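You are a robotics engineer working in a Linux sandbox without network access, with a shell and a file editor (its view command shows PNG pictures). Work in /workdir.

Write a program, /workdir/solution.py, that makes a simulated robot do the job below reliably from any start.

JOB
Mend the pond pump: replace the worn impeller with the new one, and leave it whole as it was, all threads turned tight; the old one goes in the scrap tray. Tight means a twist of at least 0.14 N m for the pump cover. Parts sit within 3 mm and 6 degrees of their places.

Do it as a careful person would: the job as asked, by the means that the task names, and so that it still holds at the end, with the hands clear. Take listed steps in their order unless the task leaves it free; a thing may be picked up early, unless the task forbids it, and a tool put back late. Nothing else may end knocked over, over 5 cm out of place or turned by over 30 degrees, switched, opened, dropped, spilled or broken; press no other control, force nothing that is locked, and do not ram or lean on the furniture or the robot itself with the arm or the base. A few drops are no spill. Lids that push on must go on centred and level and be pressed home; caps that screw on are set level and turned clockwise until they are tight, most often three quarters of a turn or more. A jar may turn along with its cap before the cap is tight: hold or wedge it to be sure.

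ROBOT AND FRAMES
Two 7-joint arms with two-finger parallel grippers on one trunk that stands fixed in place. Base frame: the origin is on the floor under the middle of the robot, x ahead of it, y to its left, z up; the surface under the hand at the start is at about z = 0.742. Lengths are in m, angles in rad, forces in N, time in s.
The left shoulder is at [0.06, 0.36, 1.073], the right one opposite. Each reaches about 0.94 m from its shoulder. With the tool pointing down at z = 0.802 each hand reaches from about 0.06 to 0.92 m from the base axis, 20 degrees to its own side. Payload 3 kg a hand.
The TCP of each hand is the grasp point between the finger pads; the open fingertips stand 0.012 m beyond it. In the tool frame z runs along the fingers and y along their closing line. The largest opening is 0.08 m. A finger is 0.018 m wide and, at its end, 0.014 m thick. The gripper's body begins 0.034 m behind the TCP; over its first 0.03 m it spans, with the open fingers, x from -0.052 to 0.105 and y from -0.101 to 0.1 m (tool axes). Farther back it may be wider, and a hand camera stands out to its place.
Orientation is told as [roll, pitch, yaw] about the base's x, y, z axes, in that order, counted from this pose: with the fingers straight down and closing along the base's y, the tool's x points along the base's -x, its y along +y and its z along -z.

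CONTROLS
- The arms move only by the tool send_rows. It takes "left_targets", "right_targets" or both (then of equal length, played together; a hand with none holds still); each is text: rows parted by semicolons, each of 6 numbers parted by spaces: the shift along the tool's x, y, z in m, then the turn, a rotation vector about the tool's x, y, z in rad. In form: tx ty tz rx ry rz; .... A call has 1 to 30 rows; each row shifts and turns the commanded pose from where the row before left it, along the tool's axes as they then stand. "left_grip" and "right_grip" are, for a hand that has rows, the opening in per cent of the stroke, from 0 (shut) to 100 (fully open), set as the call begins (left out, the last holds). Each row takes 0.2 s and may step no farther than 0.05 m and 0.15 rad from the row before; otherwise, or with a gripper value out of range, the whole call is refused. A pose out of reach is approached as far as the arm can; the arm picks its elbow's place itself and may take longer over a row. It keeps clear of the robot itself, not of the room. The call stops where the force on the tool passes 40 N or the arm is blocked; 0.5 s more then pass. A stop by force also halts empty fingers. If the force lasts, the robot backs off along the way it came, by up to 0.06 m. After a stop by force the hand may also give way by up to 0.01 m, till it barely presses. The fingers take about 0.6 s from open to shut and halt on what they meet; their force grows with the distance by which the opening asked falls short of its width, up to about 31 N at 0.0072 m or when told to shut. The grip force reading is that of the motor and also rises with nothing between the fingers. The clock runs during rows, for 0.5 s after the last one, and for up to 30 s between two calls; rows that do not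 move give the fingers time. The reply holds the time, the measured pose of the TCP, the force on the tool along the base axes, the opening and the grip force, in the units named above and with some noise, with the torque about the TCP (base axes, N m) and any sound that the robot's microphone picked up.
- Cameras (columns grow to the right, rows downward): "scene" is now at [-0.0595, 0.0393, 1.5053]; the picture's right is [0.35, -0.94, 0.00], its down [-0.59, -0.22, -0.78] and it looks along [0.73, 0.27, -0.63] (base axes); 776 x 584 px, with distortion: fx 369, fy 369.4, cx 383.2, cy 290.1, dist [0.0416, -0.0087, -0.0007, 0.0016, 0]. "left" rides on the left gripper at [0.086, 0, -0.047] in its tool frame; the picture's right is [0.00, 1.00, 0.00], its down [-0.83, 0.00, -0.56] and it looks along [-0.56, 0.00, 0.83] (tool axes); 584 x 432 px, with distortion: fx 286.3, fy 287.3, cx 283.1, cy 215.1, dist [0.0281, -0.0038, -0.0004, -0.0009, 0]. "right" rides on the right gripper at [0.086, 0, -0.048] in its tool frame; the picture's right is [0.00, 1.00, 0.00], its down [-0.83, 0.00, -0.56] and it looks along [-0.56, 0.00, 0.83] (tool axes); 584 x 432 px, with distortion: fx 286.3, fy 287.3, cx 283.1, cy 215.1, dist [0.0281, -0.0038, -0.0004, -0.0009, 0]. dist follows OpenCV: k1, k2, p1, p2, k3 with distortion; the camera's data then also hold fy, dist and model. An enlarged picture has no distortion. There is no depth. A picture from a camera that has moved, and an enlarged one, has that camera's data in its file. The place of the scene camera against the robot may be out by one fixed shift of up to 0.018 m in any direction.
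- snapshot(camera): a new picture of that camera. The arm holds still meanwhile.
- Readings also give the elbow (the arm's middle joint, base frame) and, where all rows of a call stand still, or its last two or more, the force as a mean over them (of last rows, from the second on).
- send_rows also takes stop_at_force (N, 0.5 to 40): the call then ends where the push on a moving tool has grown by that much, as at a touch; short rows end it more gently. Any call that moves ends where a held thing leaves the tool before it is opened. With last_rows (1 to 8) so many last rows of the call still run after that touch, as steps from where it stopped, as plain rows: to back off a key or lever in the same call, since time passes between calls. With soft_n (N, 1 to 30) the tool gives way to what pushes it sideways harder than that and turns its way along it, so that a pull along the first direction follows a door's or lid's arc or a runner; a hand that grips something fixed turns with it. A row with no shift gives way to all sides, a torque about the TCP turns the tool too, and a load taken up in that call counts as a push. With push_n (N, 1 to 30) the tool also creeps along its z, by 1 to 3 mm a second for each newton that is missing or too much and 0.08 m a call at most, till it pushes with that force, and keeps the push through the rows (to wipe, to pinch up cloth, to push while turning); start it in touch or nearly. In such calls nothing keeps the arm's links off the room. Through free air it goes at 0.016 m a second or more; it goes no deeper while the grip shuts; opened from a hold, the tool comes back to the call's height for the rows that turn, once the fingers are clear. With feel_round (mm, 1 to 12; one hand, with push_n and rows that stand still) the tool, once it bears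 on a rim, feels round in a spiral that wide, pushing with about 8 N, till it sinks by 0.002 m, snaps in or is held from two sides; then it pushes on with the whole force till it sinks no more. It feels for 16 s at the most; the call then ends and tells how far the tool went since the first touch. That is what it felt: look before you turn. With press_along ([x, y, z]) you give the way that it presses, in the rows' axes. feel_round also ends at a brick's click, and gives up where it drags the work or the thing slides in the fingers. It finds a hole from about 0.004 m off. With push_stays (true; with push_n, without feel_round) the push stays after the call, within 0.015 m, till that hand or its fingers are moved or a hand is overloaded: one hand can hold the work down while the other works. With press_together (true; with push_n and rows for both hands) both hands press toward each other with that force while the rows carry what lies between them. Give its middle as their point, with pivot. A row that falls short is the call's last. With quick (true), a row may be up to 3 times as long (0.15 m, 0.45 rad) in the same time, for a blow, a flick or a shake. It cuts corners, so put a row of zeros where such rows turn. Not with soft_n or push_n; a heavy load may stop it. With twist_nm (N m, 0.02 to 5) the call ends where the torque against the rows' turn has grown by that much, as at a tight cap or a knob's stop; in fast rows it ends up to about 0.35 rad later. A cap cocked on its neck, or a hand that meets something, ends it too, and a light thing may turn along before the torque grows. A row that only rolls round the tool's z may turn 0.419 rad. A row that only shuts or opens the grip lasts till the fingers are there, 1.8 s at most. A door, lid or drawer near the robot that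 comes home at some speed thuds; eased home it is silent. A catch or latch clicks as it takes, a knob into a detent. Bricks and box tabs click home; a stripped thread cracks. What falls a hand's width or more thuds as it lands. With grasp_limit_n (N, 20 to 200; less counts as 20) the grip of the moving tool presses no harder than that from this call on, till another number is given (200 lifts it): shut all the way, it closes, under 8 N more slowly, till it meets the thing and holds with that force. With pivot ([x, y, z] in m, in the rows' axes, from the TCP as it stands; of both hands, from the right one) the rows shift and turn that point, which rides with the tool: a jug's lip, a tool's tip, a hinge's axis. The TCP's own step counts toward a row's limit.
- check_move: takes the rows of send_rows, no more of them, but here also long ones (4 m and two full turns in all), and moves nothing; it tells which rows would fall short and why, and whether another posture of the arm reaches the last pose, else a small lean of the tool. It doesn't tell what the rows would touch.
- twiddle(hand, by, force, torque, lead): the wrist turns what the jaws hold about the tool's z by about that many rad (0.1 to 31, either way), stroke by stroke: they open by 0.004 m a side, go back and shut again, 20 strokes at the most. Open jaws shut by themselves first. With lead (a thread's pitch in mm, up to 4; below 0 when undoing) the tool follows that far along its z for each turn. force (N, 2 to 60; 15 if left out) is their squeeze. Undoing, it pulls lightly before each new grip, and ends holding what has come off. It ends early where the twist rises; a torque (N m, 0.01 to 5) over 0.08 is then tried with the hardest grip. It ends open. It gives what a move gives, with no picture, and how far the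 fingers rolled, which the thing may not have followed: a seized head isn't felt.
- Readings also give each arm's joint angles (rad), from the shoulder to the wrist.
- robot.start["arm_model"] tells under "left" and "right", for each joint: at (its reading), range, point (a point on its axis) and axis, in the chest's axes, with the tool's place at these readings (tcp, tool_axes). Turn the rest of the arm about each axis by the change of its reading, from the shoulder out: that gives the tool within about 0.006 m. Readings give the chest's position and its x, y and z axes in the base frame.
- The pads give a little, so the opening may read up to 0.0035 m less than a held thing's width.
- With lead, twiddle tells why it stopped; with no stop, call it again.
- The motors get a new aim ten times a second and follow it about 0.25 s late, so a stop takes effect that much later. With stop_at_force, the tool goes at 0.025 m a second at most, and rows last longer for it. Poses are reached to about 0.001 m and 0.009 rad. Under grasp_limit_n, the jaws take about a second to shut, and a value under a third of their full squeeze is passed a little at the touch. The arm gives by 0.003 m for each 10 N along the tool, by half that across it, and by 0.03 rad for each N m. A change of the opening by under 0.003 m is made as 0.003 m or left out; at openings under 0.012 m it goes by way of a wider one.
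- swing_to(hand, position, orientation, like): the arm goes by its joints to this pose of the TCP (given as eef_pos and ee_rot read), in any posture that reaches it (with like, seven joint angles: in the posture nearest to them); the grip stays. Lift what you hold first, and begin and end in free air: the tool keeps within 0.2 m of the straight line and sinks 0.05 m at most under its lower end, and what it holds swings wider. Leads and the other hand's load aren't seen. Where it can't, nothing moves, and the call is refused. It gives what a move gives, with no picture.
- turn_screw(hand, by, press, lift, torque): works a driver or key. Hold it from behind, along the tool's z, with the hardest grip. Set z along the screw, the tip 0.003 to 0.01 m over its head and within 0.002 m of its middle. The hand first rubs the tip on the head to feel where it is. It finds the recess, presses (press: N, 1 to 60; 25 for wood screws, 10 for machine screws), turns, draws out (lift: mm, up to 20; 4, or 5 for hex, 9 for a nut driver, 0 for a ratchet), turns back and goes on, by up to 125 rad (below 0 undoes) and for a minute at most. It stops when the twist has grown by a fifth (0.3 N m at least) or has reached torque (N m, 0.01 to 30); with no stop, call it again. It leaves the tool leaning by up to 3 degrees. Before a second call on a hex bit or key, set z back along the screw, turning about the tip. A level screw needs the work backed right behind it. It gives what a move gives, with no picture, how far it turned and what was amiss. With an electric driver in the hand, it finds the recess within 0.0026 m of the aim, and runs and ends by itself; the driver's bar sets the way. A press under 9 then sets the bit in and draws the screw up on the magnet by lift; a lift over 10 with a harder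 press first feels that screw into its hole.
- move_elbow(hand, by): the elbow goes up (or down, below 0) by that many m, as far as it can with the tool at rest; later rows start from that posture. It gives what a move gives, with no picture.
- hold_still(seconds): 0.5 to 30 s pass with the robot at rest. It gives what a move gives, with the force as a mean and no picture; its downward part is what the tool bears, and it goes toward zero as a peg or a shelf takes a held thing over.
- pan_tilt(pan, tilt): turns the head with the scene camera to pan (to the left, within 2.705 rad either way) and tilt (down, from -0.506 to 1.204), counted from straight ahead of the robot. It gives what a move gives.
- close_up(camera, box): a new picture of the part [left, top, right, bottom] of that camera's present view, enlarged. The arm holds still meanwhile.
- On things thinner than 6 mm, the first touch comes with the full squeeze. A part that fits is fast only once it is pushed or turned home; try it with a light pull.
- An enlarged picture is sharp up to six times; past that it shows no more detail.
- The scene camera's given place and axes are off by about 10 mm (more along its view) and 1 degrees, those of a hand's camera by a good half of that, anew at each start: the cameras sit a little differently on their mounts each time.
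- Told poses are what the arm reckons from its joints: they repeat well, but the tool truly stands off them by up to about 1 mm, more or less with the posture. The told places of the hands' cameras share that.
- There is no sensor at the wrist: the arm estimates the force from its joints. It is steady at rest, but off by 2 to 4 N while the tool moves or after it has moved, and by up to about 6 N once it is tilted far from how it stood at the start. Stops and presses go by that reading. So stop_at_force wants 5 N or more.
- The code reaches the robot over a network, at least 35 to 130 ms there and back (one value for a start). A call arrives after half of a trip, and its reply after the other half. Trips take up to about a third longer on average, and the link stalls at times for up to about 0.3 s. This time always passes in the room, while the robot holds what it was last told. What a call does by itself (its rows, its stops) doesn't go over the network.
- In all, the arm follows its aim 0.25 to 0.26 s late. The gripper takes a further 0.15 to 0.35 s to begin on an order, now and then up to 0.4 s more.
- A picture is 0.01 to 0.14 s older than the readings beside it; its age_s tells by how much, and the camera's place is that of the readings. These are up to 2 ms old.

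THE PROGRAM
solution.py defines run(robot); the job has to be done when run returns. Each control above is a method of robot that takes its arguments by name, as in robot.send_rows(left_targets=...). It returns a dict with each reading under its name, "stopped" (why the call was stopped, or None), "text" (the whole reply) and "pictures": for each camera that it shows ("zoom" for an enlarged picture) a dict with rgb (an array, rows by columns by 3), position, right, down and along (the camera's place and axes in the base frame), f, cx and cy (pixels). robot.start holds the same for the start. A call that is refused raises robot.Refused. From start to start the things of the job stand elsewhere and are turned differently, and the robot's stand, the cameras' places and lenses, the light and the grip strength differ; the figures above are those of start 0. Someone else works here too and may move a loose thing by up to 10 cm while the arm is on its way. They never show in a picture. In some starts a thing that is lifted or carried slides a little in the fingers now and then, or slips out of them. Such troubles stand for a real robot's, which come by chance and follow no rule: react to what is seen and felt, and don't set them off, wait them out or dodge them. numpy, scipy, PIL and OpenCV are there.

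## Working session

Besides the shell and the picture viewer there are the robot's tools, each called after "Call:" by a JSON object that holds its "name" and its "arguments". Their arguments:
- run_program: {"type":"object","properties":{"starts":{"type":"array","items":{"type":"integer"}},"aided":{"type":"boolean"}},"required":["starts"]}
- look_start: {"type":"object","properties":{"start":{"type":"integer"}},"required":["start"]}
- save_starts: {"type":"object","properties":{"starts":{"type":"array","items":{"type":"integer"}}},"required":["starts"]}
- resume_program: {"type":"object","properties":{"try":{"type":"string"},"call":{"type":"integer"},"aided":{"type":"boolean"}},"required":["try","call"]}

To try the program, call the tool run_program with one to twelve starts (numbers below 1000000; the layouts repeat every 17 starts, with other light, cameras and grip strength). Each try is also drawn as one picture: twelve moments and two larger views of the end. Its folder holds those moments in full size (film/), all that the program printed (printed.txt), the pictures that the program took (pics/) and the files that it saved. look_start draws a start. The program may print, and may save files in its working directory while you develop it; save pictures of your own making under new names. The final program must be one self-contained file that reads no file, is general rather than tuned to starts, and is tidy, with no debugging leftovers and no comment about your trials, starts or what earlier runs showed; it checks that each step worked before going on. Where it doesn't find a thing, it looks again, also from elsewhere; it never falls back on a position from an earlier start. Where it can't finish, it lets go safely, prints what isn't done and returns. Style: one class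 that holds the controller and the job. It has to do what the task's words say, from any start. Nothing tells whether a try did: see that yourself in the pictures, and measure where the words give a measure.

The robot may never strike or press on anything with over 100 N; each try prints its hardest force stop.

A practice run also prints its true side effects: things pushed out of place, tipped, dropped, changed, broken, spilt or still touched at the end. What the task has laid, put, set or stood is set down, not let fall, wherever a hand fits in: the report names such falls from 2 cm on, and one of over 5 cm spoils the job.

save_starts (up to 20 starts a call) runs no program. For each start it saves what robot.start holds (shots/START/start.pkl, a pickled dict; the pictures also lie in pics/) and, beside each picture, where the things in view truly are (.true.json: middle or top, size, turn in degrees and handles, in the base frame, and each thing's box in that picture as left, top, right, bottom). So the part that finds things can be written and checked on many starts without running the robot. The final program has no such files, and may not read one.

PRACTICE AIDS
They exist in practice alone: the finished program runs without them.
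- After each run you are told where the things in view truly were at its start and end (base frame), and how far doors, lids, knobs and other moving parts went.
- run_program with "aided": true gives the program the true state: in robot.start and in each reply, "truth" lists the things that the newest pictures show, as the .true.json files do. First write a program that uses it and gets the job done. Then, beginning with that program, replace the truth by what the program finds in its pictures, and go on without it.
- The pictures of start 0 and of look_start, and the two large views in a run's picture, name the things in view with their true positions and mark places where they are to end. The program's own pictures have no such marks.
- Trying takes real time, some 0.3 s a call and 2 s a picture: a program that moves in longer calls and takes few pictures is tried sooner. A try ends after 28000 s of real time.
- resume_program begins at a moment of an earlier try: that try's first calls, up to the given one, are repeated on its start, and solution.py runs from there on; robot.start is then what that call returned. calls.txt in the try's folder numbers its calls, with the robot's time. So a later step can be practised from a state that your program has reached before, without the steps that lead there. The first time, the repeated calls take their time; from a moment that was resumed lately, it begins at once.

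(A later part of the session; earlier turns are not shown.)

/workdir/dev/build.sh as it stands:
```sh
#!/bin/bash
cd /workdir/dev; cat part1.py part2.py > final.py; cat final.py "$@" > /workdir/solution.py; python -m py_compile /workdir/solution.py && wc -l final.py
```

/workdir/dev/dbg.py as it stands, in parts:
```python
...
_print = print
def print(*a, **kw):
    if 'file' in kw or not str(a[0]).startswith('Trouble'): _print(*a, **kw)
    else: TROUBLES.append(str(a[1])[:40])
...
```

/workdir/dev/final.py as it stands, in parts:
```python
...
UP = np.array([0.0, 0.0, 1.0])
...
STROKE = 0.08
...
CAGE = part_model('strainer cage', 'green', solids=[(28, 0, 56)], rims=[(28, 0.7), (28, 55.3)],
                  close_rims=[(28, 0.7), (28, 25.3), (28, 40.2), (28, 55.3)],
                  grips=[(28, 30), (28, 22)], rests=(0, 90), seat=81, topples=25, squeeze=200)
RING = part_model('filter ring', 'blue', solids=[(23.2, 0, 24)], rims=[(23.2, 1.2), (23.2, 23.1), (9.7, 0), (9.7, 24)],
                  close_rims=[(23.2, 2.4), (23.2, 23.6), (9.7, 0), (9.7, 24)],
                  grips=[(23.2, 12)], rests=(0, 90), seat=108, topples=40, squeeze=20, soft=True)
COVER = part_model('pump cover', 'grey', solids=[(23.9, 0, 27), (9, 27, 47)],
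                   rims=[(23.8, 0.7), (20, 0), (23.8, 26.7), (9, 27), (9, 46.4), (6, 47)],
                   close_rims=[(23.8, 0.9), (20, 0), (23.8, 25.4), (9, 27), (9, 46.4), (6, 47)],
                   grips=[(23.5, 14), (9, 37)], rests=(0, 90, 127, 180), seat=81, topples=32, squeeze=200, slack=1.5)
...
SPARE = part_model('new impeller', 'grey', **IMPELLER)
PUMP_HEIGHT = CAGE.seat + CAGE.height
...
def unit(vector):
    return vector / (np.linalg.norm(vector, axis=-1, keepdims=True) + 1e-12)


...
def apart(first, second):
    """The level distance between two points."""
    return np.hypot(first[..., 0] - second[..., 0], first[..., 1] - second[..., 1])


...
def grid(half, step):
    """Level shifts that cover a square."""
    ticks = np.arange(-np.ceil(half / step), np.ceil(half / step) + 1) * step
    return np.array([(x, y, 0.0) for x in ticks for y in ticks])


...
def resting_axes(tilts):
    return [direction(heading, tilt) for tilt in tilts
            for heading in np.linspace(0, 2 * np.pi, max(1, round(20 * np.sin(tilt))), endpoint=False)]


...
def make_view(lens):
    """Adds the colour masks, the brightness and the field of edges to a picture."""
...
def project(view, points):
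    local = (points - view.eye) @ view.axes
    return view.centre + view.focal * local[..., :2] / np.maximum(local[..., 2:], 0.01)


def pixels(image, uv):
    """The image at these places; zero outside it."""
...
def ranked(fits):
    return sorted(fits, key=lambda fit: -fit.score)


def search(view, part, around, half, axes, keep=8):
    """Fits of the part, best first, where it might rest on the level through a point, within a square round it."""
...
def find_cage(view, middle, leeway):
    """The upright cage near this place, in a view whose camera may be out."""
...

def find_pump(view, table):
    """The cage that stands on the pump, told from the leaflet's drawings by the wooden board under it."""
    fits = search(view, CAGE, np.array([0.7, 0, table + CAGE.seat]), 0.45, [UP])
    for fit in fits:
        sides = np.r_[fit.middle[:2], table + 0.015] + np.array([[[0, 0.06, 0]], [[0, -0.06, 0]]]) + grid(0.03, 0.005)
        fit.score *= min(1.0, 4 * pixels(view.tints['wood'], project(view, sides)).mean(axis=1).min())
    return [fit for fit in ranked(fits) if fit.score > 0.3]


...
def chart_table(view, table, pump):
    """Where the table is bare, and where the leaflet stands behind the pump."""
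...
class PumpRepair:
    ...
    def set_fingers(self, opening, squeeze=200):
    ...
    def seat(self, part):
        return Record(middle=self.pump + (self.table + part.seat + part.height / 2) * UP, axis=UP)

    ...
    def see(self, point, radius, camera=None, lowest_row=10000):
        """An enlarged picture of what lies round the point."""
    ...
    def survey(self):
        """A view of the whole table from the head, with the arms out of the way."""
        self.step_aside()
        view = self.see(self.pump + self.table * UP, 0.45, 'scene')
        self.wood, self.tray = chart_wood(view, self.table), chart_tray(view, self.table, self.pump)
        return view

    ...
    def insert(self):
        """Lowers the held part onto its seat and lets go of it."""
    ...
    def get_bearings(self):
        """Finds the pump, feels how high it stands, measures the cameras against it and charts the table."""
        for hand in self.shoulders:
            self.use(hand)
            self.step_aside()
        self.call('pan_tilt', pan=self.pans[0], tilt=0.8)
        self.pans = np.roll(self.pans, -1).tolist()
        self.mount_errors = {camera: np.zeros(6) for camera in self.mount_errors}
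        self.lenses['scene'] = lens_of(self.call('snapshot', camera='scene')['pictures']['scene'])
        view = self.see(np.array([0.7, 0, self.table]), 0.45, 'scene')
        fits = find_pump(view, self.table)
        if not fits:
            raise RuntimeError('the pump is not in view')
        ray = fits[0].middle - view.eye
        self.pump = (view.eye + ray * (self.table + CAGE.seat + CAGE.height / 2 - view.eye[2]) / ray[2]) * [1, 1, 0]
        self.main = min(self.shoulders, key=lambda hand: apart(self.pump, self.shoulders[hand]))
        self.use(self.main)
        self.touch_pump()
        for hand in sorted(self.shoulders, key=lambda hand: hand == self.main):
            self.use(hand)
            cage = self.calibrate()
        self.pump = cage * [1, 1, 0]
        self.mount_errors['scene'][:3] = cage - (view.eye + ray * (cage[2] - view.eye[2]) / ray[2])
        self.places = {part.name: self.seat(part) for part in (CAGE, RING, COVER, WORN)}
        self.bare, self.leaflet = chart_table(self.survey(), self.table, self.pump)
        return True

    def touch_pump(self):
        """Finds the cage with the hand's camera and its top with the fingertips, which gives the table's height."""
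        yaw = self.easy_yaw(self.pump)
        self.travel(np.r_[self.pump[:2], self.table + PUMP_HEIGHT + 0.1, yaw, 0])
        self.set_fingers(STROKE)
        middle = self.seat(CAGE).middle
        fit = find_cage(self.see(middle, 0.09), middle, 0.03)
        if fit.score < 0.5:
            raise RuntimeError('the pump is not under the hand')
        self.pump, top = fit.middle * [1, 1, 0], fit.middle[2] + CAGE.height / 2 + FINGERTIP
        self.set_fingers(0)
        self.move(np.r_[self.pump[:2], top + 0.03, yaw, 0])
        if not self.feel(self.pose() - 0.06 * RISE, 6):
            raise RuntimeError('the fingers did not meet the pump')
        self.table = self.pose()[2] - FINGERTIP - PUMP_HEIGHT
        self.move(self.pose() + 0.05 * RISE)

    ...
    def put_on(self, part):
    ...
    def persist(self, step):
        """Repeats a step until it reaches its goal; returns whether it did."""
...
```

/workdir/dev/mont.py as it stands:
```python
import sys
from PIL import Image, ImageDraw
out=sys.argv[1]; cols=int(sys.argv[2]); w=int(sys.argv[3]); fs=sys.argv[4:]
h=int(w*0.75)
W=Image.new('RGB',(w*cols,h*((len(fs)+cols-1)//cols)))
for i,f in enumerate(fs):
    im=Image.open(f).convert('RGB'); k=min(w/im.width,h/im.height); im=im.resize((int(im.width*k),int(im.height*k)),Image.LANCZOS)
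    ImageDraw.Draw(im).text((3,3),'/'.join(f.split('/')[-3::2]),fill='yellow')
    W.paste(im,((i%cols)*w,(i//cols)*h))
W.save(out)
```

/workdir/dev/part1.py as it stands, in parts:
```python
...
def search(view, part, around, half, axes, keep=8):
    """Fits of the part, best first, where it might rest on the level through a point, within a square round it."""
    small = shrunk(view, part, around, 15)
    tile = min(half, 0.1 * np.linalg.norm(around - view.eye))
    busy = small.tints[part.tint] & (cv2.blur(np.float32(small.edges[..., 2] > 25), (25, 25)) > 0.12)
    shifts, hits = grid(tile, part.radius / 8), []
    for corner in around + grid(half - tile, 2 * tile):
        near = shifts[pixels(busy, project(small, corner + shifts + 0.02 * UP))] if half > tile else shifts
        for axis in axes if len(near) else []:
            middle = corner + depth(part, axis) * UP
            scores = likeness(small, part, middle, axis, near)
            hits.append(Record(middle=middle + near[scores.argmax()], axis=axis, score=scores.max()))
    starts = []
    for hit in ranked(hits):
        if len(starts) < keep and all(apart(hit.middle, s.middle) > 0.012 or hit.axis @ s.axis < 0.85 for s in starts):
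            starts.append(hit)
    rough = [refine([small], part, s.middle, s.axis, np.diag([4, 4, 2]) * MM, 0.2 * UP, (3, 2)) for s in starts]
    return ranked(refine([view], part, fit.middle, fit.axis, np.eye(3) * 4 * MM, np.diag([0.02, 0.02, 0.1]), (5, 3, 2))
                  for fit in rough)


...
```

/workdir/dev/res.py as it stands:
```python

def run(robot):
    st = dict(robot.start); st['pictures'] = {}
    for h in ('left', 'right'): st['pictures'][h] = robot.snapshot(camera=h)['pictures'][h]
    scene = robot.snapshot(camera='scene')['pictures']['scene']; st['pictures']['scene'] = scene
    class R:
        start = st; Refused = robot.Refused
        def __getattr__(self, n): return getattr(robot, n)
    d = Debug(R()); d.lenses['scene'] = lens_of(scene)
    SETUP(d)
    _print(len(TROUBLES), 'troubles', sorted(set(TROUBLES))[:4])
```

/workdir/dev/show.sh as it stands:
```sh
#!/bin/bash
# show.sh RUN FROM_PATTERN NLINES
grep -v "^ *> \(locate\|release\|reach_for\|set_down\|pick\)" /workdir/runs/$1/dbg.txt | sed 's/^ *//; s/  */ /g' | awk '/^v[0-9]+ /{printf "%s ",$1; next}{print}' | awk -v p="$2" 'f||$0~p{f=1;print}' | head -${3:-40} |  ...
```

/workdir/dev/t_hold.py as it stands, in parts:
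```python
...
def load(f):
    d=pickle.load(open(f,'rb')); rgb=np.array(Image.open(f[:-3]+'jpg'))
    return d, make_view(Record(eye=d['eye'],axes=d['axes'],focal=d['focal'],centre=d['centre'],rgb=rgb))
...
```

```bash
cd /workdir/dev; ./show.sh 034_start69 "" 26 220
```

```text
[0.332, 1.346, 0.072, 0.112, -0.038, 1.763, 0.443] [ 0.7846 -0.0989 0.9743 -0.0976 0.086 ]
> get_clear #0 t639 
#2 t643 swing_to {'hand': 'right', 'position': [0.7846, -0.099, 0.9742], 'orientation': [-0.005, 0.086, -0.098], 'like': [0.332, 1.347, 0.072, 0.94, -0.038, 1.763, 0.442]} [ 0.7847 -0.0992 0.974 -0.1024 0.086 ] F [2.2, 2
[0.148, 0.993, 0.407, 0.817, -0.297, 1.457, 0.534] [ 0.7848 -0.0986 0.974 -0.0942 0.087 ]
v000 > put_on #7 t654 filter ring
v001 v002 < inspect filter ring ([ 0.771 -0.1001 0.8626] tilt 0.0 hd 0 sc 0.00) -> ([ 0.7622 -0.1004 0.8747] tilt 41.8 hd -179 sc 0.86) TRUE err [ 1.2 -0.4 0.7] tilt 42
< choose_grasp right grasp([ 0.7597 -0.1004 0.879 3.1564 0.5236] w46 m[ 0. -0. 5.] a[-0.21 -0. -0.98]) clash -40.5
v003 < close_on 0.046 12.4
v004 < check_hold m [-2. 0. 10.9] a [-0.327 0. -0.945] sc 0.60 gap 0.046 TRUE err [ 1.7 0.3 -4.4] tilt 42
< choose_setting right [0.528 0.06 0.7426] [ 0.5314 0.0557 0.7643 2.2316 -0.3316]
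> put_on #32 t704 filter ring
#35 t717 swing_to {'hand': 'right', 'position': [0.4201, -0.41411499999999996, 1.1201999999999999], 'orientation': [0, 0, 0], 'like': [0, 0, 0, 2.1, 0, 1.0, 0]} [ 0.4197 -0.4141 1.1204 0.002 0.002 ] F [0.7, 2.6, 0.5] gap
v005 < inspect filter ring ([0.528 0.06 0.7546] tilt 0.0 hd -180 sc 0.00) -> ([0.531 0.0588 0.7531] tilt 0.6 hd 169 sc 0.93) TRUE err [ 2. -0.2 -0.9] tilt 0
< choose_grasp right grasp([0.531 0.0588 0.7581 0. 0. ] w46 m[0. 0. 5.] a[ 0.01 0. -1. ]) clash -3.5
v006 < close_on 0.0433 1.0
#44 t737 send_rows {} [ 0.5307 0.0582 0.8044 0.002 -0.002 ] F [1.3, 1.9, -1.3] gap 0.0433 stopped in row 6 (right hand): the held thing left the tool; the commanded pose is now the measured one 
!! pick #44: RuntimeError('the filter ring slipped from the fingers') right [ 0.5307 0.0582 0.8044 0.002 -0.002 ] gap 0.0433 q [0.38, 0.674, 0.354, 1.888, -0.365, 0.637, 0.958]
> get_clear #44 t737 
> put_on #48 t745 filter ring
v007 v008 < inspect filter ring ([0.5307 0.0582 0.7994] tilt 0.7 hd -156 sc 0.00) -> None TRUE [0.529, 0.058, 0.754] tilt 0
v009 v010 < inspect filter ring ([0.5303 0.0571 0.7538] tilt 0.4 hd 100 sc 0.92) -> ([0.531 0.058 0.7531] tilt 0.6 hd 161 sc 0.94) TRUE err [ 2. 0. -0.9] tilt 0
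< choose_grasp right grasp([ 0.531 0.058 0.7581 -0.5236 0. ] w46 m[0. 0. 5.] a[ 0.01 -0. -1. ]) clash -3.5
v011 #66 t774 send_rows {'right_grip': np.float64(53.99999999999999), 'grasp_limit_n': 20} [ 0.5303 0.058 0.7581 -0.524 -0.009 ] F [-1.3, 1.4, 0.1] gap 0.0433 stopped in row 4 (right hand): the held thing left the tool; 
< close_on 0.0433 1.2
v012 < check_hold m [0.4 0. 3.3] a [ 0.002 0. -1. ] sc 0.76 gap 0.0433 TRUE err [0.3 0. 1. ] tilt 0
> insert #71 t780 
```

```bash
cd /workdir/dev; cat > opt.py <<'E'
def SETUP(d):
    d.table, d.pump, d.main, d.hand = 0.7426, np.array([0.771, -0.1001, 0]), 'right', 'right'
    d.mount_errors['left'] = np.array([0.0011, -0.0045, -0.0038, -0.0035, 0.0162, -0.0331])
    d.mount_errors['right'] = np.array([0.0033, -0.0004, 0.0033, -0.0015, -0.0042, -0.0034])
    d.places = {p.name: d.seat(p) for p in (COVER, SPARE)}
    d.places[CAGE.name] = Record(middle=np.array([0.574, -0.108, 0.77]), axis=UP)
    d.held = Record(part=RING, width=0.0464, opening=0.0684, middle=np.array([0.0005, 0, 0.0057]), axis=unit(np.array([0.256, 0, -0.967])))
    d.insert()
    d.bare, d.leaflet = chart_table(d.survey(), d.table, d.pump)
    _print(d.persist(lambda: d.put_on(RING)), d.persist(lambda: d.put_on(CAGE)), d.persist(d.leave))
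E
./build.sh dbg.py res.py opt.py
```

```text
1281 final.py
```

Call:
{"name": "resume_program", "arguments": {"try": "033_start69", "call": 268, "aided": true}}

```text
start 69: the program ran to its end; ended at 723 s after 61 calls; force stops 0; side effects: none; picture: runs/035_start69/film.png
truly, at the start (base frame, m): new impeller middle [0.816, -0.241, 0.769], turned 70.0 degrees; filter ring middle [0.77, -0.1, 0.862], turned -90.0 degrees; pump cover middle [0.77, -0.1, 0.847], turned -90.0 degrees; strainer cage middle [0.77, -0.1, 0.851], turned -90.0 degrees; scrap tray top [0.674, 0.157, 0.746], turned -72.0 degrees; spares holder middle [0.667, -0.293, 0.76], turned -67.0 degrees; scrap tray middle [0.674, 0.157, 0.757], turned -72.0 degrees
truly, at the end (base frame, m): filter ring middle [0.77, -0.1, 0.862], turned -89.0 degrees; pump cover middle [0.77, -0.1, 0.847], turned 89.0 degrees; strainer cage middle [0.77, -0.1, 0.851], turned -89.0 degrees; worn impeller middle [0.666, 0.136, 0.773], turned -90.0 degrees; scrap tray top [0.674, 0.157, 0.746], turned -72.0 degrees
True True True
0 troubles []
```

```bash
cd /workdir/dev; ./show.sh 035_start69 "" 16 220
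```

```text
> insert #0 t610 
v000 < check_hold m [-0.6 0. 5. ] a [ 0.25 0. -0.968] sc 0.67 gap 0.0424 TRUE err [0.4 0.6 0.4] tilt 14
v001 > put_on #13 t640 filter ring
v002 < inspect filter ring ([ 0.771 -0.1001 0.8626] tilt 0.0 hd 0 sc 0.00) -> ([ 0.771 -0.1003 0.8619] tilt 0.9 hd 179 sc 0.94) TRUE err [ 1. -0.3 -0.1] tilt 0
> put_on #15 t646 strainer cage
v003 < inspect strainer cage ([ 0.574 -0.108 0.77 ] tilt 0.0 hd 0 sc 0.00) -> ([ 0.5752 -0.1082 0.7698] tilt 0.4 hd 76 sc 0.83) TRUE err [ 1.2 -0.2 -0.2] tilt 0
< choose_grasp right grasp([ 0.5752 -0.1082 0.7768 0. 0. ] w56 m[ 0. -0. 7.] a[-0. 0.01 -1. ]) clash -22.2
v004 < close_on 0.0559 39.5
v005 < check_hold m [ 0.9 -0. 5.9] a [ 0.007 0. -1. ] sc 0.76 gap 0.0559 TRUE err [1.6 0.1 0.9] tilt 0
> insert #28 t666 
v006 < check_hold m [-1.1 -0. 8.4] a [-0.026 0. -1. ] sc 0.72 gap 0.0559 TRUE err [ 2.4 0.5 -2. ] tilt 1
> put_on #37 t686 strainer cage
v007 < inspect strainer cage ([ 0.771 -0.1001 0.8516] tilt 0.0 hd 0 sc 0.00) -> ([ 0.7713 -0.1001 0.8529] tilt 0.1 hd 126 sc 0.90) TRUE err [ 1.3 -0.1 0.9] tilt 0
> fasten #40 t689 strainer cage ([ 0.7713 -0.1001 0.8529] tilt 0.1 hd 126 sc 0.90)
< choose_grasp right grasp([ 0.771 -0.1001 0.8599 0. 0. ] w56 m[0. 0. 7.] a[ 0. 0. -1.]) clash -19.6
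< close_on 0.0559 39.9
```

```bash
cd /workdir/dev; echo "DROPS, PDROP, SEED, NOWHERE = 2, 0.3, 5, 2" > opt.py; ./build.sh dbg.py opt.py
```

```text
1281 final.py
```

Call:
{"name": "run_program", "arguments": {"starts": [71,74,85,86,77,88,91,70,72,73], "aided": true}}

```text
start 71: the program ran to its end; ended at 762 s after 339 calls; force stops 0; side effects: none; picture: runs/036_start71/film.png
truly, at the start (base frame, m): new impeller middle [0.608, -0.239, 0.755], turned 137.0 degrees; filter ring middle [0.77, 0.0, 0.862], turned -90.0 degrees; pump cover middle [0.77, 0.0, 0.847], turned -90.0 degrees; strainer cage middle [0.77, 0.0, 0.851], turned -90.0 degrees; scrap tray top [0.676, 0.297, 0.746], turned -57.0 degrees; scrap tray middle [0.676, 0.297, 0.757], turned -57.0 degrees; spares holder middle [0.673, -0.153, 0.76], turned -126.0 degrees
truly, at the end (base frame, m): filter ring middle [0.769, 0.0, 0.862], turned -90.0 degrees; pump cover middle [0.77, 0.0, 0.847], turned 88.0 degrees; strainer cage middle [0.77, 0.0, 0.851], turned -90.0 degrees; worn impeller middle [0.68, 0.3, 0.773], turned -90.0 degrees; scrap tray top [0.676, 0.297, 0.746], turned -57.0 degrees
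The pump is mended.
0 troubles []

start 74: the program ran to its end; ended at 886 s after 418 calls; force stops 0; side effects: none; picture: runs/036_start74/film.png
truly, at the start (base frame, m): new impeller middle [0.823, -0.146, 0.769], turned -33.0 degrees; filter ring middle [0.77, 0.0, 0.862], turned -90.0 degrees; pump cover middle [0.77, 0.0, 0.847], turned -90.0 degrees; strainer cage middle [0.77, 0.0, 0.851], turned -90.0 degrees; scrap tray top [0.84, 0.198, 0.746], turned -112.0 degrees; spares holder middle [0.622, -0.062, 0.76], turned -91.0 degrees; scrap tray middle [0.84, 0.198, 0.757], turned -112.0 degrees
truly, at the end (base frame, m): new impeller middle [0.771, 0.0, 0.818], turned -48.0 degrees; filter ring middle [0.77, 0.001, 0.862], turned -86.0 degrees; pump cover middle [0.77, 0.0, 0.847], turned 124.0 degrees; strainer cage middle [0.77, 0.0, 0.851], turned -91.0 degrees; worn impeller middle [0.826, 0.2, 0.773], turned -83.0 degrees; scrap tray top [0.84, 0.198, 0.746], turned -112.0 degrees
The pump is mended.
5 troubles ['the filter ring slipped from the fingers', 'the pump cover came down on something', 'the pump cover slipped from the fingers', 'the strainer cage slipped from the finge']

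start 85: the program ran to its end; ended at 699 s after 307 calls; force stops 0; side effects: none; picture: runs/036_start85/film.png
truly, at the start (base frame, m): new impeller middle [0.668, -0.037, 0.769], turned 158.0 degrees; filter ring middle [0.77, 0.05, 0.862], turned -90.0 degrees; pump cover middle [0.77, 0.05, 0.847], turned -90.0 degrees; strainer cage middle [0.77, 0.05, 0.851], turned -90.0 degrees; scrap tray top [0.651, 0.285, 0.746], turned -60.0 degrees; scrap tray middle [0.651, 0.285, 0.757], turned -60.0 degrees; spares holder middle [0.755, -0.159, 0.76], turned -65.0 degrees
truly, at the end (base frame, m): new impeller middle [0.77, 0.05, 0.818], turned 159.0 degrees; filter ring middle [0.77, 0.05, 0.862], turned -90.0 degrees; pump cover middle [0.77, 0.05, 0.847], turned 163.0 degrees; strainer cage middle [0.77, 0.05, 0.851], turned -90.0 degrees; worn impeller middle [0.654, 0.288, 0.773], turned -90.0 degrees; scrap tray top [0.651, 0.285, 0.746], turned -60.0 degrees
The pump is mended.
2 troubles ['the new impeller slipped from the finger', 'the pump cover slipped from the fingers']

start 86: the program ran to its end; ended at 846 s after 384 calls; force stops 0; side effects: none; picture: runs/036_start86/film.png
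truly, at the start (base frame, m): new impeller middle [0.816, -0.241, 0.769], turned 70.0 degrees; filter ring middle [0.77, -0.1, 0.862], turned -90.0 degrees; pump cover middle [0.77, -0.1, 0.847], turned -90.0 degrees; strainer cage middle [0.77, -0.1, 0.851], turned -90.0 degrees; scrap tray top [0.674, 0.157, 0.746], turned -72.0 degrees; spares holder middle [0.667, -0.293, 0.76], turned -67.0 degrees; scrap tray middle [0.674, 0.157, 0.757], turned -72.0 degrees
truly, at the end (base frame, m): new impeller middle [0.771, -0.1, 0.818], turned -157.0 degrees; filter ring middle [0.77, -0.1, 0.862], turned -98.0 degrees; pump cover middle [0.77, -0.1, 0.847], turned 100.0 degrees; strainer cage middle [0.77, -0.1, 0.851], turned -90.0 degrees; worn impeller middle [0.667, 0.136, 0.773], turned -95.0 degrees; scrap tray top [0.674, 0.157, 0.746], turned -72.0 degrees
The pump is mended.
2 troubles ['the new impeller slipped from the finger']

start 77: the program ran to its end; ended at 769 s after 365 calls; force stops 0; side effects: none; picture: runs/036_start77/film.png
truly, at the start (base frame, m): new impeller middle [0.653, -0.225, 0.769], turned 82.0 degrees; filter ring middle [0.77, -0.05, 0.862], turned -90.0 degrees; strainer cage middle [0.77, -0.05, 0.851], turned -90.0 degrees; scrap tray top [0.666, 0.2, 0.746], turned -112.0 degrees; scrap tray middle [0.666, 0.2, 0.757], turned -112.0 degrees
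truly, at the end (base frame, m): new impeller middle [0.77, -0.05, 0.818], turned 81.0 degrees; filter ring middle [0.77, -0.05, 0.862], turned -57.0 degrees; pump cover middle [0.77, -0.05, 0.847], turned 56.0 degrees; strainer cage middle [0.77, -0.05, 0.851], turned -90.0 degrees; worn impeller middle [0.667, 0.2, 0.773], turned -148.0 degrees; scrap tray top [0.666, 0.2, 0.746], turned -112.0 degrees
The pump is mended.
3 troubles ['the filter ring slipped from the fingers', 'the pump cover is no longer where it was', 'the worn impeller slipped from the finge']

start 88: the program ran to its end; ended at 981 s after 428 calls; force stops 0; side effects: none; picture: runs/036_start88/film.png
truly, at the start (base frame, m): new impeller middle [0.608, -0.239, 0.755], turned 137.0 degrees; filter ring middle [0.77, 0.0, 0.862], turned -90.0 degrees; pump cover middle [0.77, 0.0, 0.847], turned -90.0 degrees; strainer cage middle [0.77, 0.0, 0.851], turned -90.0 degrees; scrap tray top [0.676, 0.297, 0.746], turned -57.0 degrees; spares holder middle [0.673, -0.153, 0.76], turned -126.0 degrees; scrap tray middle [0.676, 0.297, 0.757], turned -57.0 degrees
truly, at the end (base frame, m): filter ring middle [0.77, 0.0, 0.862], turned -120.0 degrees; pump cover middle [0.77, 0.0, 0.847], turned -164.0 degrees; strainer cage middle [0.77, 0.0, 0.851], turned -90.0 degrees; worn impeller middle [0.679, 0.289, 0.773], turned -131.0 degrees; scrap tray top [0.676, 0.297, 0.746], turned -57.0 degrees
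The pump is mended.
6 troubles ['the filter ring slipped from the fingers', 'the new impeller slipped from the finger', 'the pump cover slipped from the fingers', 'the pump is not under the hand']

start 91: the program ran to its end; ended at 984 s after 451 calls; force stops 0; side effects: none; picture: runs/036_start91/film.png
truly, at the start (base frame, m): new impeller middle [0.823, -0.146, 0.769], turned -33.0 degrees; filter ring middle [0.77, 0.0, 0.862], turned -90.0 degrees; pump cover middle [0.77, 0.0, 0.847], turned -90.0 degrees; strainer cage middle [0.77, 0.0, 0.851], turned -90.0 degrees; scrap tray top [0.84, 0.198, 0.746], turned -112.0 degrees; scrap tray middle [0.84, 0.198, 0.757], turned -112.0 degrees; spares holder middle [0.622, -0.062, 0.76], turned -91.0 degrees
truly, at the end (base frame, m): new impeller middle [0.77, 0.0, 0.818], turned -53.0 degrees; filter ring middle [0.769, -0.001, 0.862], turned -105.0 degrees; pump cover middle [0.77, 0.0, 0.847], turned -79.0 degrees; strainer cage middle [0.77, 0.0, 0.851], turned -38.0 degrees; worn impeller middle [0.829, 0.204, 0.773], turned -88.0 degrees; scrap tray top [0.84, 0.198, 0.746], turned -112.0 degrees
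The pump is mended.
3 troubles ['the strainer cage slipped from the finge', 'the worn impeller slipped from the finge']

start 70: the program ran to its end; ended at 819 s after 376 calls; force stops 0; side effects: none; picture: runs/036_start70/film.png
truly, at the start (base frame, m): new impeller middle [0.562, -0.165, 0.769], turned 164.0 degrees; filter ring middle [0.67, -0.05, 0.862], turned -90.0 degrees; pump cover middle [0.67, -0.05, 0.847], turned -90.0 degrees; strainer cage middle [0.67, -0.05, 0.851], turned -90.0 degrees; scrap tray top [0.739, 0.189, 0.746], turned -54.0 degrees; spares holder middle [0.674, -0.206, 0.76], turned -87.0 degrees; scrap tray middle [0.739, 0.189, 0.757], turned -54.0 degrees
truly, at the end (base frame, m): new impeller middle [0.67, -0.05, 0.818], turned 164.0 degrees; filter ring middle [0.67, -0.049, 0.862], turned 45.0 degrees; pump cover middle [0.67, -0.05, 0.847], turned -15.0 degrees; strainer cage middle [0.67, -0.05, 0.851], turned -90.0 degrees; worn impeller middle [0.737, 0.188, 0.773], turned -97.0 degrees; scrap tray top [0.739, 0.189, 0.746], turned -54.0 degrees
The pump is mended.
3 troubles ['the filter ring slipped from the fingers', 'the pump cover slipped from the fingers', 'the strainer cage slipped from the finge']

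start 72: the program ran to its end; ended at 714 s after 331 calls; force stops 0; side effects: none; picture: runs/036_start72/film.png
truly, at the start (base frame, m): new impeller middle [0.619, -0.073, 0.769], turned 45.0 degrees; filter ring middle [0.72, 0.0, 0.862], turned -90.0 degrees; pump cover middle [0.72, 0.0, 0.847], turned -90.0 degrees; strainer cage middle [0.72, 0.0, 0.851], turned -90.0 degrees; scrap tray top [0.575, 0.257, 0.746], turned -87.0 degrees; scrap tray middle [0.575, 0.257, 0.757], turned -87.0 degrees; spares holder middle [0.638, -0.209, 0.76], turned -111.0 degrees
truly, at the end (base frame, m): new impeller middle [0.719, 0.0, 0.818], turned 45.0 degrees; filter ring middle [0.72, 0.0, 0.862], turned -89.0 degrees; pump cover middle [0.72, 0.0, 0.847], turned 89.0 degrees; strainer cage middle [0.72, 0.0, 0.851], turned 12.0 degrees; worn impeller middle [0.56, 0.245, 0.773], turned -90.0 degrees; scrap tray top [0.575, 0.257, 0.746], turned -87.0 degrees; scrap tray middle [0.575, 0.257, 0.757], turned -87.0 degrees
The pump is mended.
3 troubles ['the pump cover slipped from the fingers', 'the strainer cage slipped from the finge']

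start 73: the program ran to its end; ended at 664 s after 312 calls; force stops 0; side effects: none; picture: runs/036_start73/film.png
truly, at the start (base frame, m): new impeller middle [0.538, -0.364, 0.769], turned 7.0 degrees; filter ring middle [0.67, -0.15, 0.862], turned -90.0 degrees; pump cover middle [0.67, -0.15, 0.847], turned -90.0 degrees; strainer cage middle [0.67, -0.15, 0.851], turned -90.0 degrees; scrap tray top [0.723, 0.023, 0.746], turned -67.0 degrees; spares holder middle [0.585, -0.377, 0.76], turned -116.0 degrees
truly, at the end (base frame, m): new impeller middle [0.67, -0.15, 0.818], turned 7.0 degrees; filter ring middle [0.67, -0.15, 0.862], turned -75.0 degrees; pump cover middle [0.67, -0.15, 0.847], turned 90.0 degrees; strainer cage middle [0.67, -0.15, 0.851], turned -90.0 degrees; worn impeller middle [0.721, 0.024, 0.773], turned -90.0 degrees; scrap tray top [0.723, 0.023, 0.746], turned -67.0 degrees; spares holder middle [0.585, -0.377, 0.76], turned -116.0 degrees
The pump is mended.
2 troubles ['the filter ring slipped from the fingers', 'the strainer cage slipped from the finge']
```

```bash
cd /workdir/dev; ./show.sh 036_start88 "" 9 240; echo; ./show.sh 036_start74 "DROP pump cover" 22 220; cd ../runs/036_start88; python /workdir/dev/mont.py /tmp/m.png 2 700 v000.jpg v001.jpg
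```

```text
> get_bearings #0 t0 
v000 v001 !! touch_pump #9: RuntimeError('the pump is not under the hand') right [ 0.7153 -0.019 0.9784 0. 0. ] gap 0.0799 q [0.394, 0.698, 0.122, 1.286, -0.086, 1.162, 0.522]
> get_clear #9 t18 
> get_bearings #12 t23 
v002 v003 #23 t48 send_rows {'stop_at_force': 6} [ 0.7659 -0.0005 0.8915 0. 0. ] F [1.7, 2.5, 2.5] gap 0.0 stopped in row 18 (right hand): TOUCH's line, as f 
< touch_pump [ 0.7667 -0.0011 0. ] table 0.7425
v004 v005 v006 v007 v008 v009 mount score 0.87 scatter 0.41
< calibrate left [ 0.77 -0.0011 0.8515] [ 0.0007 0.0045 -0.0126 -0.0103 0.0029 0.0012]
v010 v011 v012 v013 v014 v015 mount score 0.85 scatter 0.35

### DROP pump cover [ 0.7638 -0.0302 0.8778 3.3582 -0. ]
!! set_down #154: RuntimeError('the pump cover slipped from the fingers') right [ 0.7569 -0.0583 0.8766 2.859 -0.002 ] gap 0.0799 q [0.159, 0.937, 0.382, 1.192, -0.349, 1.077, -2.293]
> get_clear #154 t337 
> take_off #158 t344 pump cover
v031 v032 < inspect pump cover ([ 0.7702 -0.0007 0.8465] tilt 0.0 hd 0 sc 0.00) -> None TRUE [0.689, -0.249, 0.763] tilt 127
v033 v034 v035 < inspect pump cover ([ 0.6869 -0.237 0.7552] tilt 165.0 hd -46 sc 0.92) -> ([ 0.6894 -0.2491 0.7627] tilt 126.6 hd -73 sc 0.76) TRUE err [ 0.4 -0.1 -0.3] tilt 127
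< choose_grasp right grasp([ 0.6871 -0.2418 0.7734 1.8676 0. ] w47 m[ 7.6 0. 10.7] a[ 0.8 -0. 0.6]) clash -19.4
v036 < close_on 0.0467 37.9
v037 < check_hold m [7.2 0. 7.5] a [ 0.689 -0. 0.725] sc 0.40 gap 0.0467 TRUE err [ 0.5 -1.3 3.1] tilt 127
< choose_setting right [ 0.576 -0.252 0.742] [ 0.5746 -0.2417 0.7658 1.706 0.8116]
#185 t399 send_rows {'stop_at_force': 6} [ 0.5748 -0.2416 0.7723 1.6996 0.81 ] F [-1.2, -0.8, -0.7] gap 0.0467 stopped in row 4 (right hand): TOUCH's line, as fa 
!! set_down #185: RuntimeError('the pump cover came down on something') right [ 0.5748 -0.2416 0.7723 1.6996 0.81 ] gap 0.0467 q [0.557, 0.651, -0.134, 2.035, -0.869, 0.969, -0.565]
> get_clear #185 t399 
v038 < check_hold m [ 7.2 -0. 10.7] a [0.796 0. 0.605] sc 0.76 gap 0.0467 TRUE err [ 0. -0.6 1.4] tilt 80
< choose_setting right [ 0.768 -0.348 0.742] [ 0.7687 -0.3358 0.7701 1.5167 0.6458]
#196 t417 send_rows {'stop_at_force': 6} [ 0.7692 -0.3351 0.7707 1.5204 0.646 ] F [-0.2, -1.1, 0.7] gap 0.0467 stopped in row 7 (right hand): TOUCH's line, as fa 
> take_off #201 t425 pump cover
v039 v040 < inspect pump cover ([ 0.768 -0.348 0.7659] tilt 90.0 hd -93 sc 0.00) -> ([ 0.7772 -0.3478 0.7663] tilt 89.2 hd -94 sc 0.70) TRUE err [ 0.2 -0.8 0.3] tilt 90
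< choose_grasp right grasp([ 0.7761 -0.3646 0.7737 1.5071 -0.4363] w18 m[-12.2 -0. 13.9] a[ 0.9 -0. -0.44]) clash -17.0
v041 < close_on 0.0167 37.9
v042 < check_hold m [-13.3 -0. 14.2] a [ 0.906 0. -0.424] sc 0.60 gap 0.0167 TRUE err [ 0. -0.8 0.3] tilt 90
< choose_setting right [ 0.72 -0.228 0.742] [ 0.7217 -0.2341 0.7851 -1.3028 1.0821]
```

View /tmp/m.png

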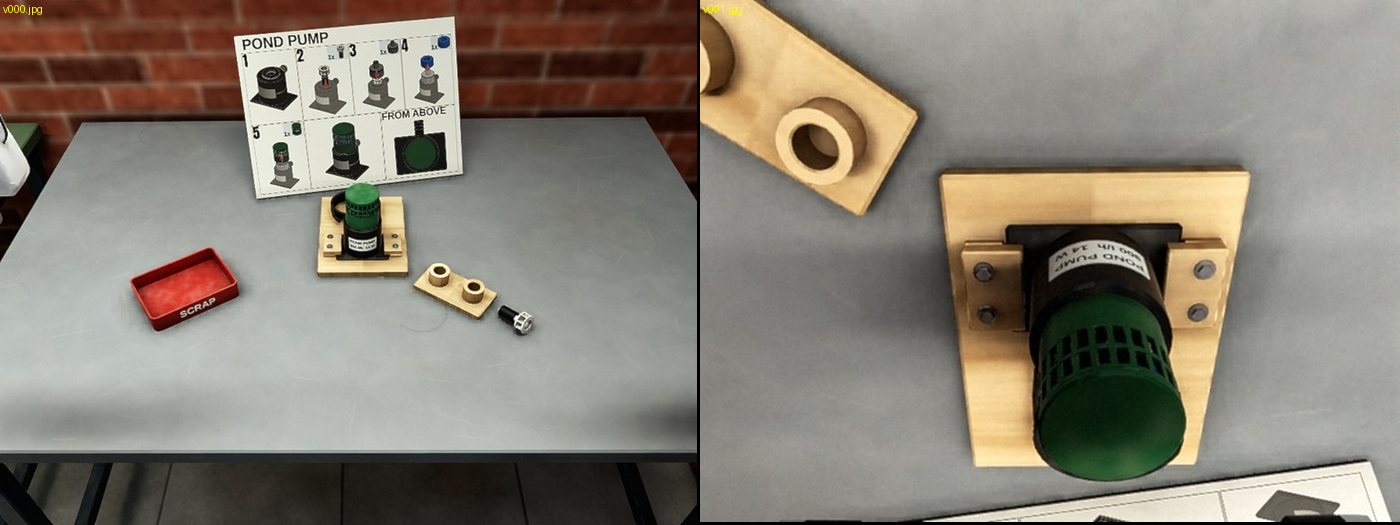

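```bash
cd /workdir/runs; python - <<'E'
import pickle,glob,numpy as np,re
out={}
for d in sorted(glob.glob('0[23]*_start*')):
    try: p=pickle.load(open(d+'/v001.pkl','rb'))
    except Exception: continue
    t=p['truth'].get('strainer cage')
    if not t or t['centre'][2]<0.84 or int(d[:3]) in (34,35): continue
    out[d.split('start')[1]]=(p['frame'][0][:2]-t['centre'][:2])*1e3
e=np.array(list(out.values())); print(len(e), e.mean(0), e.std(0))
print(sorted([(k,*np.round(v)) for k,v in out.items()], key=lambda r:-max(abs(r[1]),abs(r[2])))[:10])
p=pickle.load(open('036_start88/v003.pkl','rb')); print(p['frame'][0])
E
grep -l "not under the hand\|not in view\|do not agree" */dbg.txt
```

```text
62 [-8.14516129  0.84032258] [18.17929234 13.76742836]
[('88', np.float64(-55.0), np.float64(-19.0)), ('65', np.float64(-47.0), np.float64(-5.0)), ('0', np.float64(-43.0), np.float64(19.0)), ('26', np.float64(-43.0), np.float64(-11.0)), ('5', np.float64(41.0), np.float64(-29.0)), ('68', np.float64(-35.0), np.float64(4.0)), ('8', np.float64(-32.0), np.float64(-2.0)), ('36', np.float64(-32.0), np.float64(21.0)), ('54', np.float64(-31.0), np.float64(1.0)), ('59', np.float64(-23.0), np.float64(-30.0))]
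[ 0.7358 -0.0211  0.9787]
019_start0/dbg.txt
036_start88/dbg.txt
```

```bash
cd /workdir/dev; python - <<'E'
s=open('part1.py').read()
def rep(old,new):
    global s
    assert s.count(old)==1,(old,s.count(old)); s=s.replace(old,new)
rep('''def find_pump(view, table):
    """The cage that stands on the pump, told from the leaflet's drawings by the wooden board under it."""
    fits = search(view, CAGE, np.array([0.7, 0, table + CAGE.seat]), 0.45, [UP])
    for fit in fits:
        sides = np.r_[fit.middle[:2], table + 0.015] + np.array([[[0, 0.06, 0]], [[0, -0.06, 0]]]) + grid(0.03, 0.005)
        fit.score *= min(1.0, 4 * pixels(view.tints['wood'], project(view, sides)).mean(axis=1).min())
    return [fit for fit in ranked(fits) if fit.score > 0.3]
''','''def find_pump(view, around, half):
    """The middle of the cage on the pump, told from the leaflet's drawings by the wooden board under it."""
    fits = search(view, CAGE, around + CAGE.seat * UP, half, [UP])
    for fit in fits:
        sides = np.r_[fit.middle[:2], around[2]] + np.array([[[0, 0.06, 0.015]], [[0, -0.06, 0.015]]])
        wood = pixels(view.tints['wood'], project(view, sides + grid(0.03, 0.005)))
        fit.score *= min(1.0, 4 * wood.mean(axis=1).min())
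    if not any(fit.score > 0.3 for fit in fits):
        raise RuntimeError('the pump is not in view')
    return ranked(fits)[0].middle
''')
open('part1.py','w').write(s)
s=open('part2.py').read()
rep('''        view = self.see(np.array([0.7, 0, self.table]), 0.45, 'scene')
        fits = find_pump(view, self.table)
        if not fits:
            raise RuntimeError('the pump is not in view')
        ray = fits[0].middle - view.eye
''','''        ahead = np.array([0.7, 0, self.table])
        view = self.see(ahead, 0.45, 'scene')
        ray = find_pump(view, ahead, 0.45) - view.eye
''')
rep('''self.table + PUMP_HEIGHT + 0.1, yaw, 0])
        self.set_fingers(STROKE)
        middle = self.seat(CAGE).middle
        fit = find_cage(self.see(middle, 0.09), middle, 0.03)
''','''self.table + PUMP_HEIGHT + 0.15, yaw, 0])
        self.set_fingers(STROKE)
        view = self.see(self.seat(CAGE).middle, 0.14)
        fit = find_cage(view, find_pump(view, self.pump + self.table * UP, 0.12), 0.03)
''')
open('part2.py','w').write(s)
E
./build.sh dbg.py opt.py
cat > t_first.py <<'E'
import pickle,glob,sys,time
from final import *
from PIL import Image
seen=set(); E=[]
for d in sorted(glob.glob('/workdir/runs/0[23]*_start*'))[::-1]:
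    k=d.split('start')[1]
    try: p=pickle.load(open(d+'/v001.pkl','rb'))
    except Exception: continue
    t=p['truth'].get('strainer cage')
    if not t or t['centre'][2]<0.84 or d.split('/')[-1][:3] in ('034','035') or k in seen: continue
    seen.add(k)
    view=make_view(Record(eye=p['eye'],axes=p['axes'],focal=p['focal'],centre=p['centre'],rgb=np.array(Image.open(d+'/v001.jpg'))))
    t0=time.process_time()
    try:
        m=find_pump(view,np.r_[p['frame'][0][:2],0.742],0.12); f=find_cage(view,m,0.03)
        E.append([*(f.middle-t['centre'])*1e3,f.score,time.process_time()-t0])
    except RuntimeError as e: print(k,e)
E=np.array(E); np.set_printoptions(precision=2,suppress=True); print(len(E)); print(E.min(0)); print(E.max(0)); print(E.std(0))
E
python t_first.py
```

```text
1282 final.py
91 the pump is not in view
74 the pump is not in view
56 the pump is not in view
41 the pump is not in view
48 the pump is not in view
42 the pump is not in view
39 the pump is not in view
28 the pump is not in view
19 the pump is not in view
6 the pump is not in view
5 the pump is not in view
51
[-10.06  -8.69 -10.29   0.66   0.22]
[ 9.29  6.29 15.28  0.9   0.36]
[4.7  3.51 6.55 0.05 0.03]
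```

```bash
cd /workdir/dev; cat > t_first2.py <<'E'
import pickle,glob,sys,time
from final import *
from PIL import Image
np.set_printoptions(precision=2,suppress=True)
fs=[]
for k in (91,74,56,41,48,42,39,28,19,6,5):
    d=sorted(glob.glob('/workdir/runs/0[23]*_start%d'%k))[-1]; p=pickle.load(open(d+'/v001.pkl','rb')); t=p['truth'].get('strainer cage')
    view=make_view(Record(eye=p['eye'],axes=p['axes'],focal=p['focal'],centre=p['centre'],rgb=np.array(Image.open(d+'/v001.jpg'))))
    around=np.r_[p['frame'][0][:2],0.742]
    f=search(view,CAGE,around+CAGE.seat*UP,0.12,[UP])[0]
    sides = np.r_[f.middle[:2], around[2]] + np.array([[[0, 0.06, 0.015]], [[0, -0.06, 0.015]]])
    print(k,(f.middle-t['centre'])*1e3,round(f.score,2),pixels(view.tints['wood'], project(view, sides + grid(0.03, 0.005))).mean(axis=1)); fs.append(d+'/v001.jpg')
import os; os.system('python mont.py /tmp/m.png 4 360 '+' '.join(fs[:8]))
E
python t_first2.py
```

```text
91 [163.3  -70.29  -0.81] 0.25 [0.05 0.  ]
74 [-21.89  -2.92   9.  ] 0.24 [0.53 0.59]
56 [15.54  8.91  4.75] 0.23 [0.54 0.63]
41 [-30.02 -11.75   0.15] 0.23 [0.7  0.62]
48 [-21.27 -16.61   3.07] 0.22 [0.72 0.64]
42 [23.27 13.62  3.81] 0.3 [0.5  0.63]
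39 [-25.21  -0.2   -2.44] 0.22 [0.65 0.7 ]
28 [24.66 24.09  4.04] 0.12 [0.53 0.49]
19 [-18.51  -0.42  -5.97] 0.22 [0.73 0.68]
6 [-23.83 -10.21  -1.09] 0.26 [0.68 0.59]
5 [28.96 -6.09 -5.56] 0.34 [0.15 0.66]
```

View /tmp/m.png

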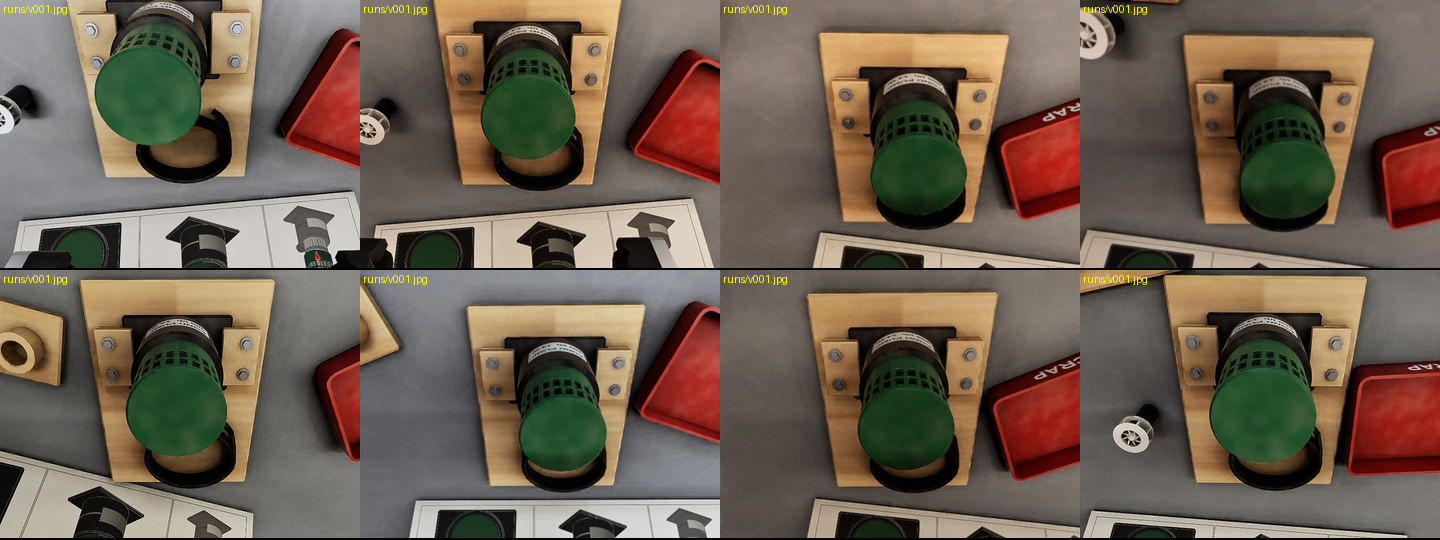

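```bash
cd /workdir/dev; cat t_search.py | head -40; sed -i 's/(cv2.blur(np.float32(small.edges\[..., 2\] > 25), (25, 25)) > 0.12)/(cv2.blur(np.float32(small.edges[..., 2] > 25), (45, 45)) > 0.06)/' part1.py; grep -n "busy = " part1.py; ./build.sh dbg.py opt.py; python t_first.py
```

```text
from ov import *
D=ds.load(); C=pickle.load(open('/workdir/dev/cal.pkl','rb')); rng=np.random.default_rng(0)
def show(fits,t): return ' | '.join('%.2f d%.1f t%.0f'%(f.score,np.linalg.norm(f.middle-t)*1e3,np.degrees(np.arccos(f.axis[2]))) for f in fits[:4])
mode=sys.argv[1]
for l in D:
    kind=l['tag'].split()[0]
    if mode=='hand' and kind in('hover','lost'):
        name=l['tag'].split(' ',1)[1]; t=np.array(l['known'][name]['centre'])
        if t[2]>0.8: continue
        v=view(l,C[l['run'],l['cam']]); t0=time.time()
        fits=search(v,PARTS[name],np.r_[t[:2]+rng.uniform(-.03,.03,2),0.742],0.1,resting_axes(PARTS[name]))
        print(l['run'][4:],l['tag'],l['known'][name]['tilt'],show(fits,t),'%.1fs'%(time.time()-t0),flush=True)
    if mode=='scene' and kind=='middle' and l['run'][9:] in sys.argv[2].split(','):
        v=view(l); P=np.array([q for q in D if q['run']==l['run']][0]['known']['strainer cage']['centre'])
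        for name in PARTS:
            t=np.array(l['known'][name]['centre']); t0=time.time()
            fits=search(v,PARTS[name],np.r_[P[0]-0.1,P[1],0.742],0.5,resting_axes(PARTS[name]),12)
            print(l['run'][4:],name,show(fits,t),'%.1fs'%(time.time()-t0),flush=True)
406:    busy = small.tints[part.tint] & (cv2.blur(np.float32(small.edges[..., 2] > 25), (45, 45)) > 0.06)
1282 final.py
62
[-10.96 -10.38 -13.31   0.66   0.24]
[ 9.29  8.9  15.29  0.9   0.4 ]
[4.64 3.87 6.76 0.05 0.04]
```

```bash
cd /workdir/dev; nproc; sed 's/(45, 45)) > 0.06/(25, 25)) > 0.12/' final.py > final_old.py; cat > t_wide.py <<'E'
import pickle,glob,sys,time,re,random
import numpy as np, cv2
cv2.setNumThreads(1)
import final, final_old
from PIL import Image
from multiprocessing import Pool
jobs=[]
for d in sorted(glob.glob('/workdir/runs/02[3-9]*_start*')+glob.glob('/workdir/runs/03[36]*_start*')):
    for f in sorted(glob.glob(d+'/v*.pkl'))[14:]:
        p=pickle.load(open(f,'rb'))
        scene=p['eye'][2]>1.4
        if not scene and not (p['eye'][2]>1.06 and not p['held']): continue
        for n,t in p['truth'].items():
            if n in('strainer cage','filter ring','pump cover','worn impeller','new impeller') and 0.74<t['centre'][2]<0.78:
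                jobs.append((f,n,scene))
random.seed(1); random.shuffle(jobs)
def one(j):
    f,n,scene=j; p=pickle.load(open(f,'rb')); c=np.array(p['truth'][n]['centre']); out=[]
    rgb=np.array(Image.open(f[:-3]+'jpg'))
    for M in (final_old,final):
        v=M.make_view(M.Record(eye=p['eye'],axes=p['axes'],focal=p['focal'],centre=p['centre'],rgb=rgb))
        uv=M.project(v,c)
        if not(20<uv[0]<rgb.shape[1]-20 and 20<uv[1]<rgb.shape[0]-20): return None
        part={q.name:q for q in (M.CAGE,M.RING,M.COVER,M.WORN,M.SPARE)}[n]
        around=np.array([0.7,-0.05,0.742]) if scene else np.r_[p['frame'][0][:2]+0.076*(-p['frame'][1][:2,0]),0.742]
        half=0.5 if scene else 0.22
        if np.abs(around-c)[:2].max()>half: return None
        t0=time.process_time(); fits=M.search(v,part,around,half,M.resting_axes(part.rests))
        count,least=(5,0.35) if scene else (2,0.42)
        ok=any(M.apart(x.middle,c)<0.03 and x.score>least for x in fits[:count])
        out+= [ok,time.process_time()-t0]
    return (n,scene,*out)
with Pool(4) as P: R=[r for r in P.map(one,[j for j in jobs if j[2]][:120]+[j for j in jobs if not j[2]][:400],4) if r]
for scene in (True,False):
    for n in sorted({r[0] for r in R}):
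        a=np.array([r[2:] for r in R if r[0]==n and r[1]==scene],float)
        if len(a): print(scene,n,len(a),'old %d %.1fs new %d %.1fs max %.1fs'%(a[:,0].sum(),a[:,1].mean(),a[:,2].sum(),a[:,3].mean(),a[:,3].max()))
E
OMP_NUM_THREADS=1 OPENBLAS_NUM_THREADS=1 timeout 570 python t_wide.py
```

```text
2
```

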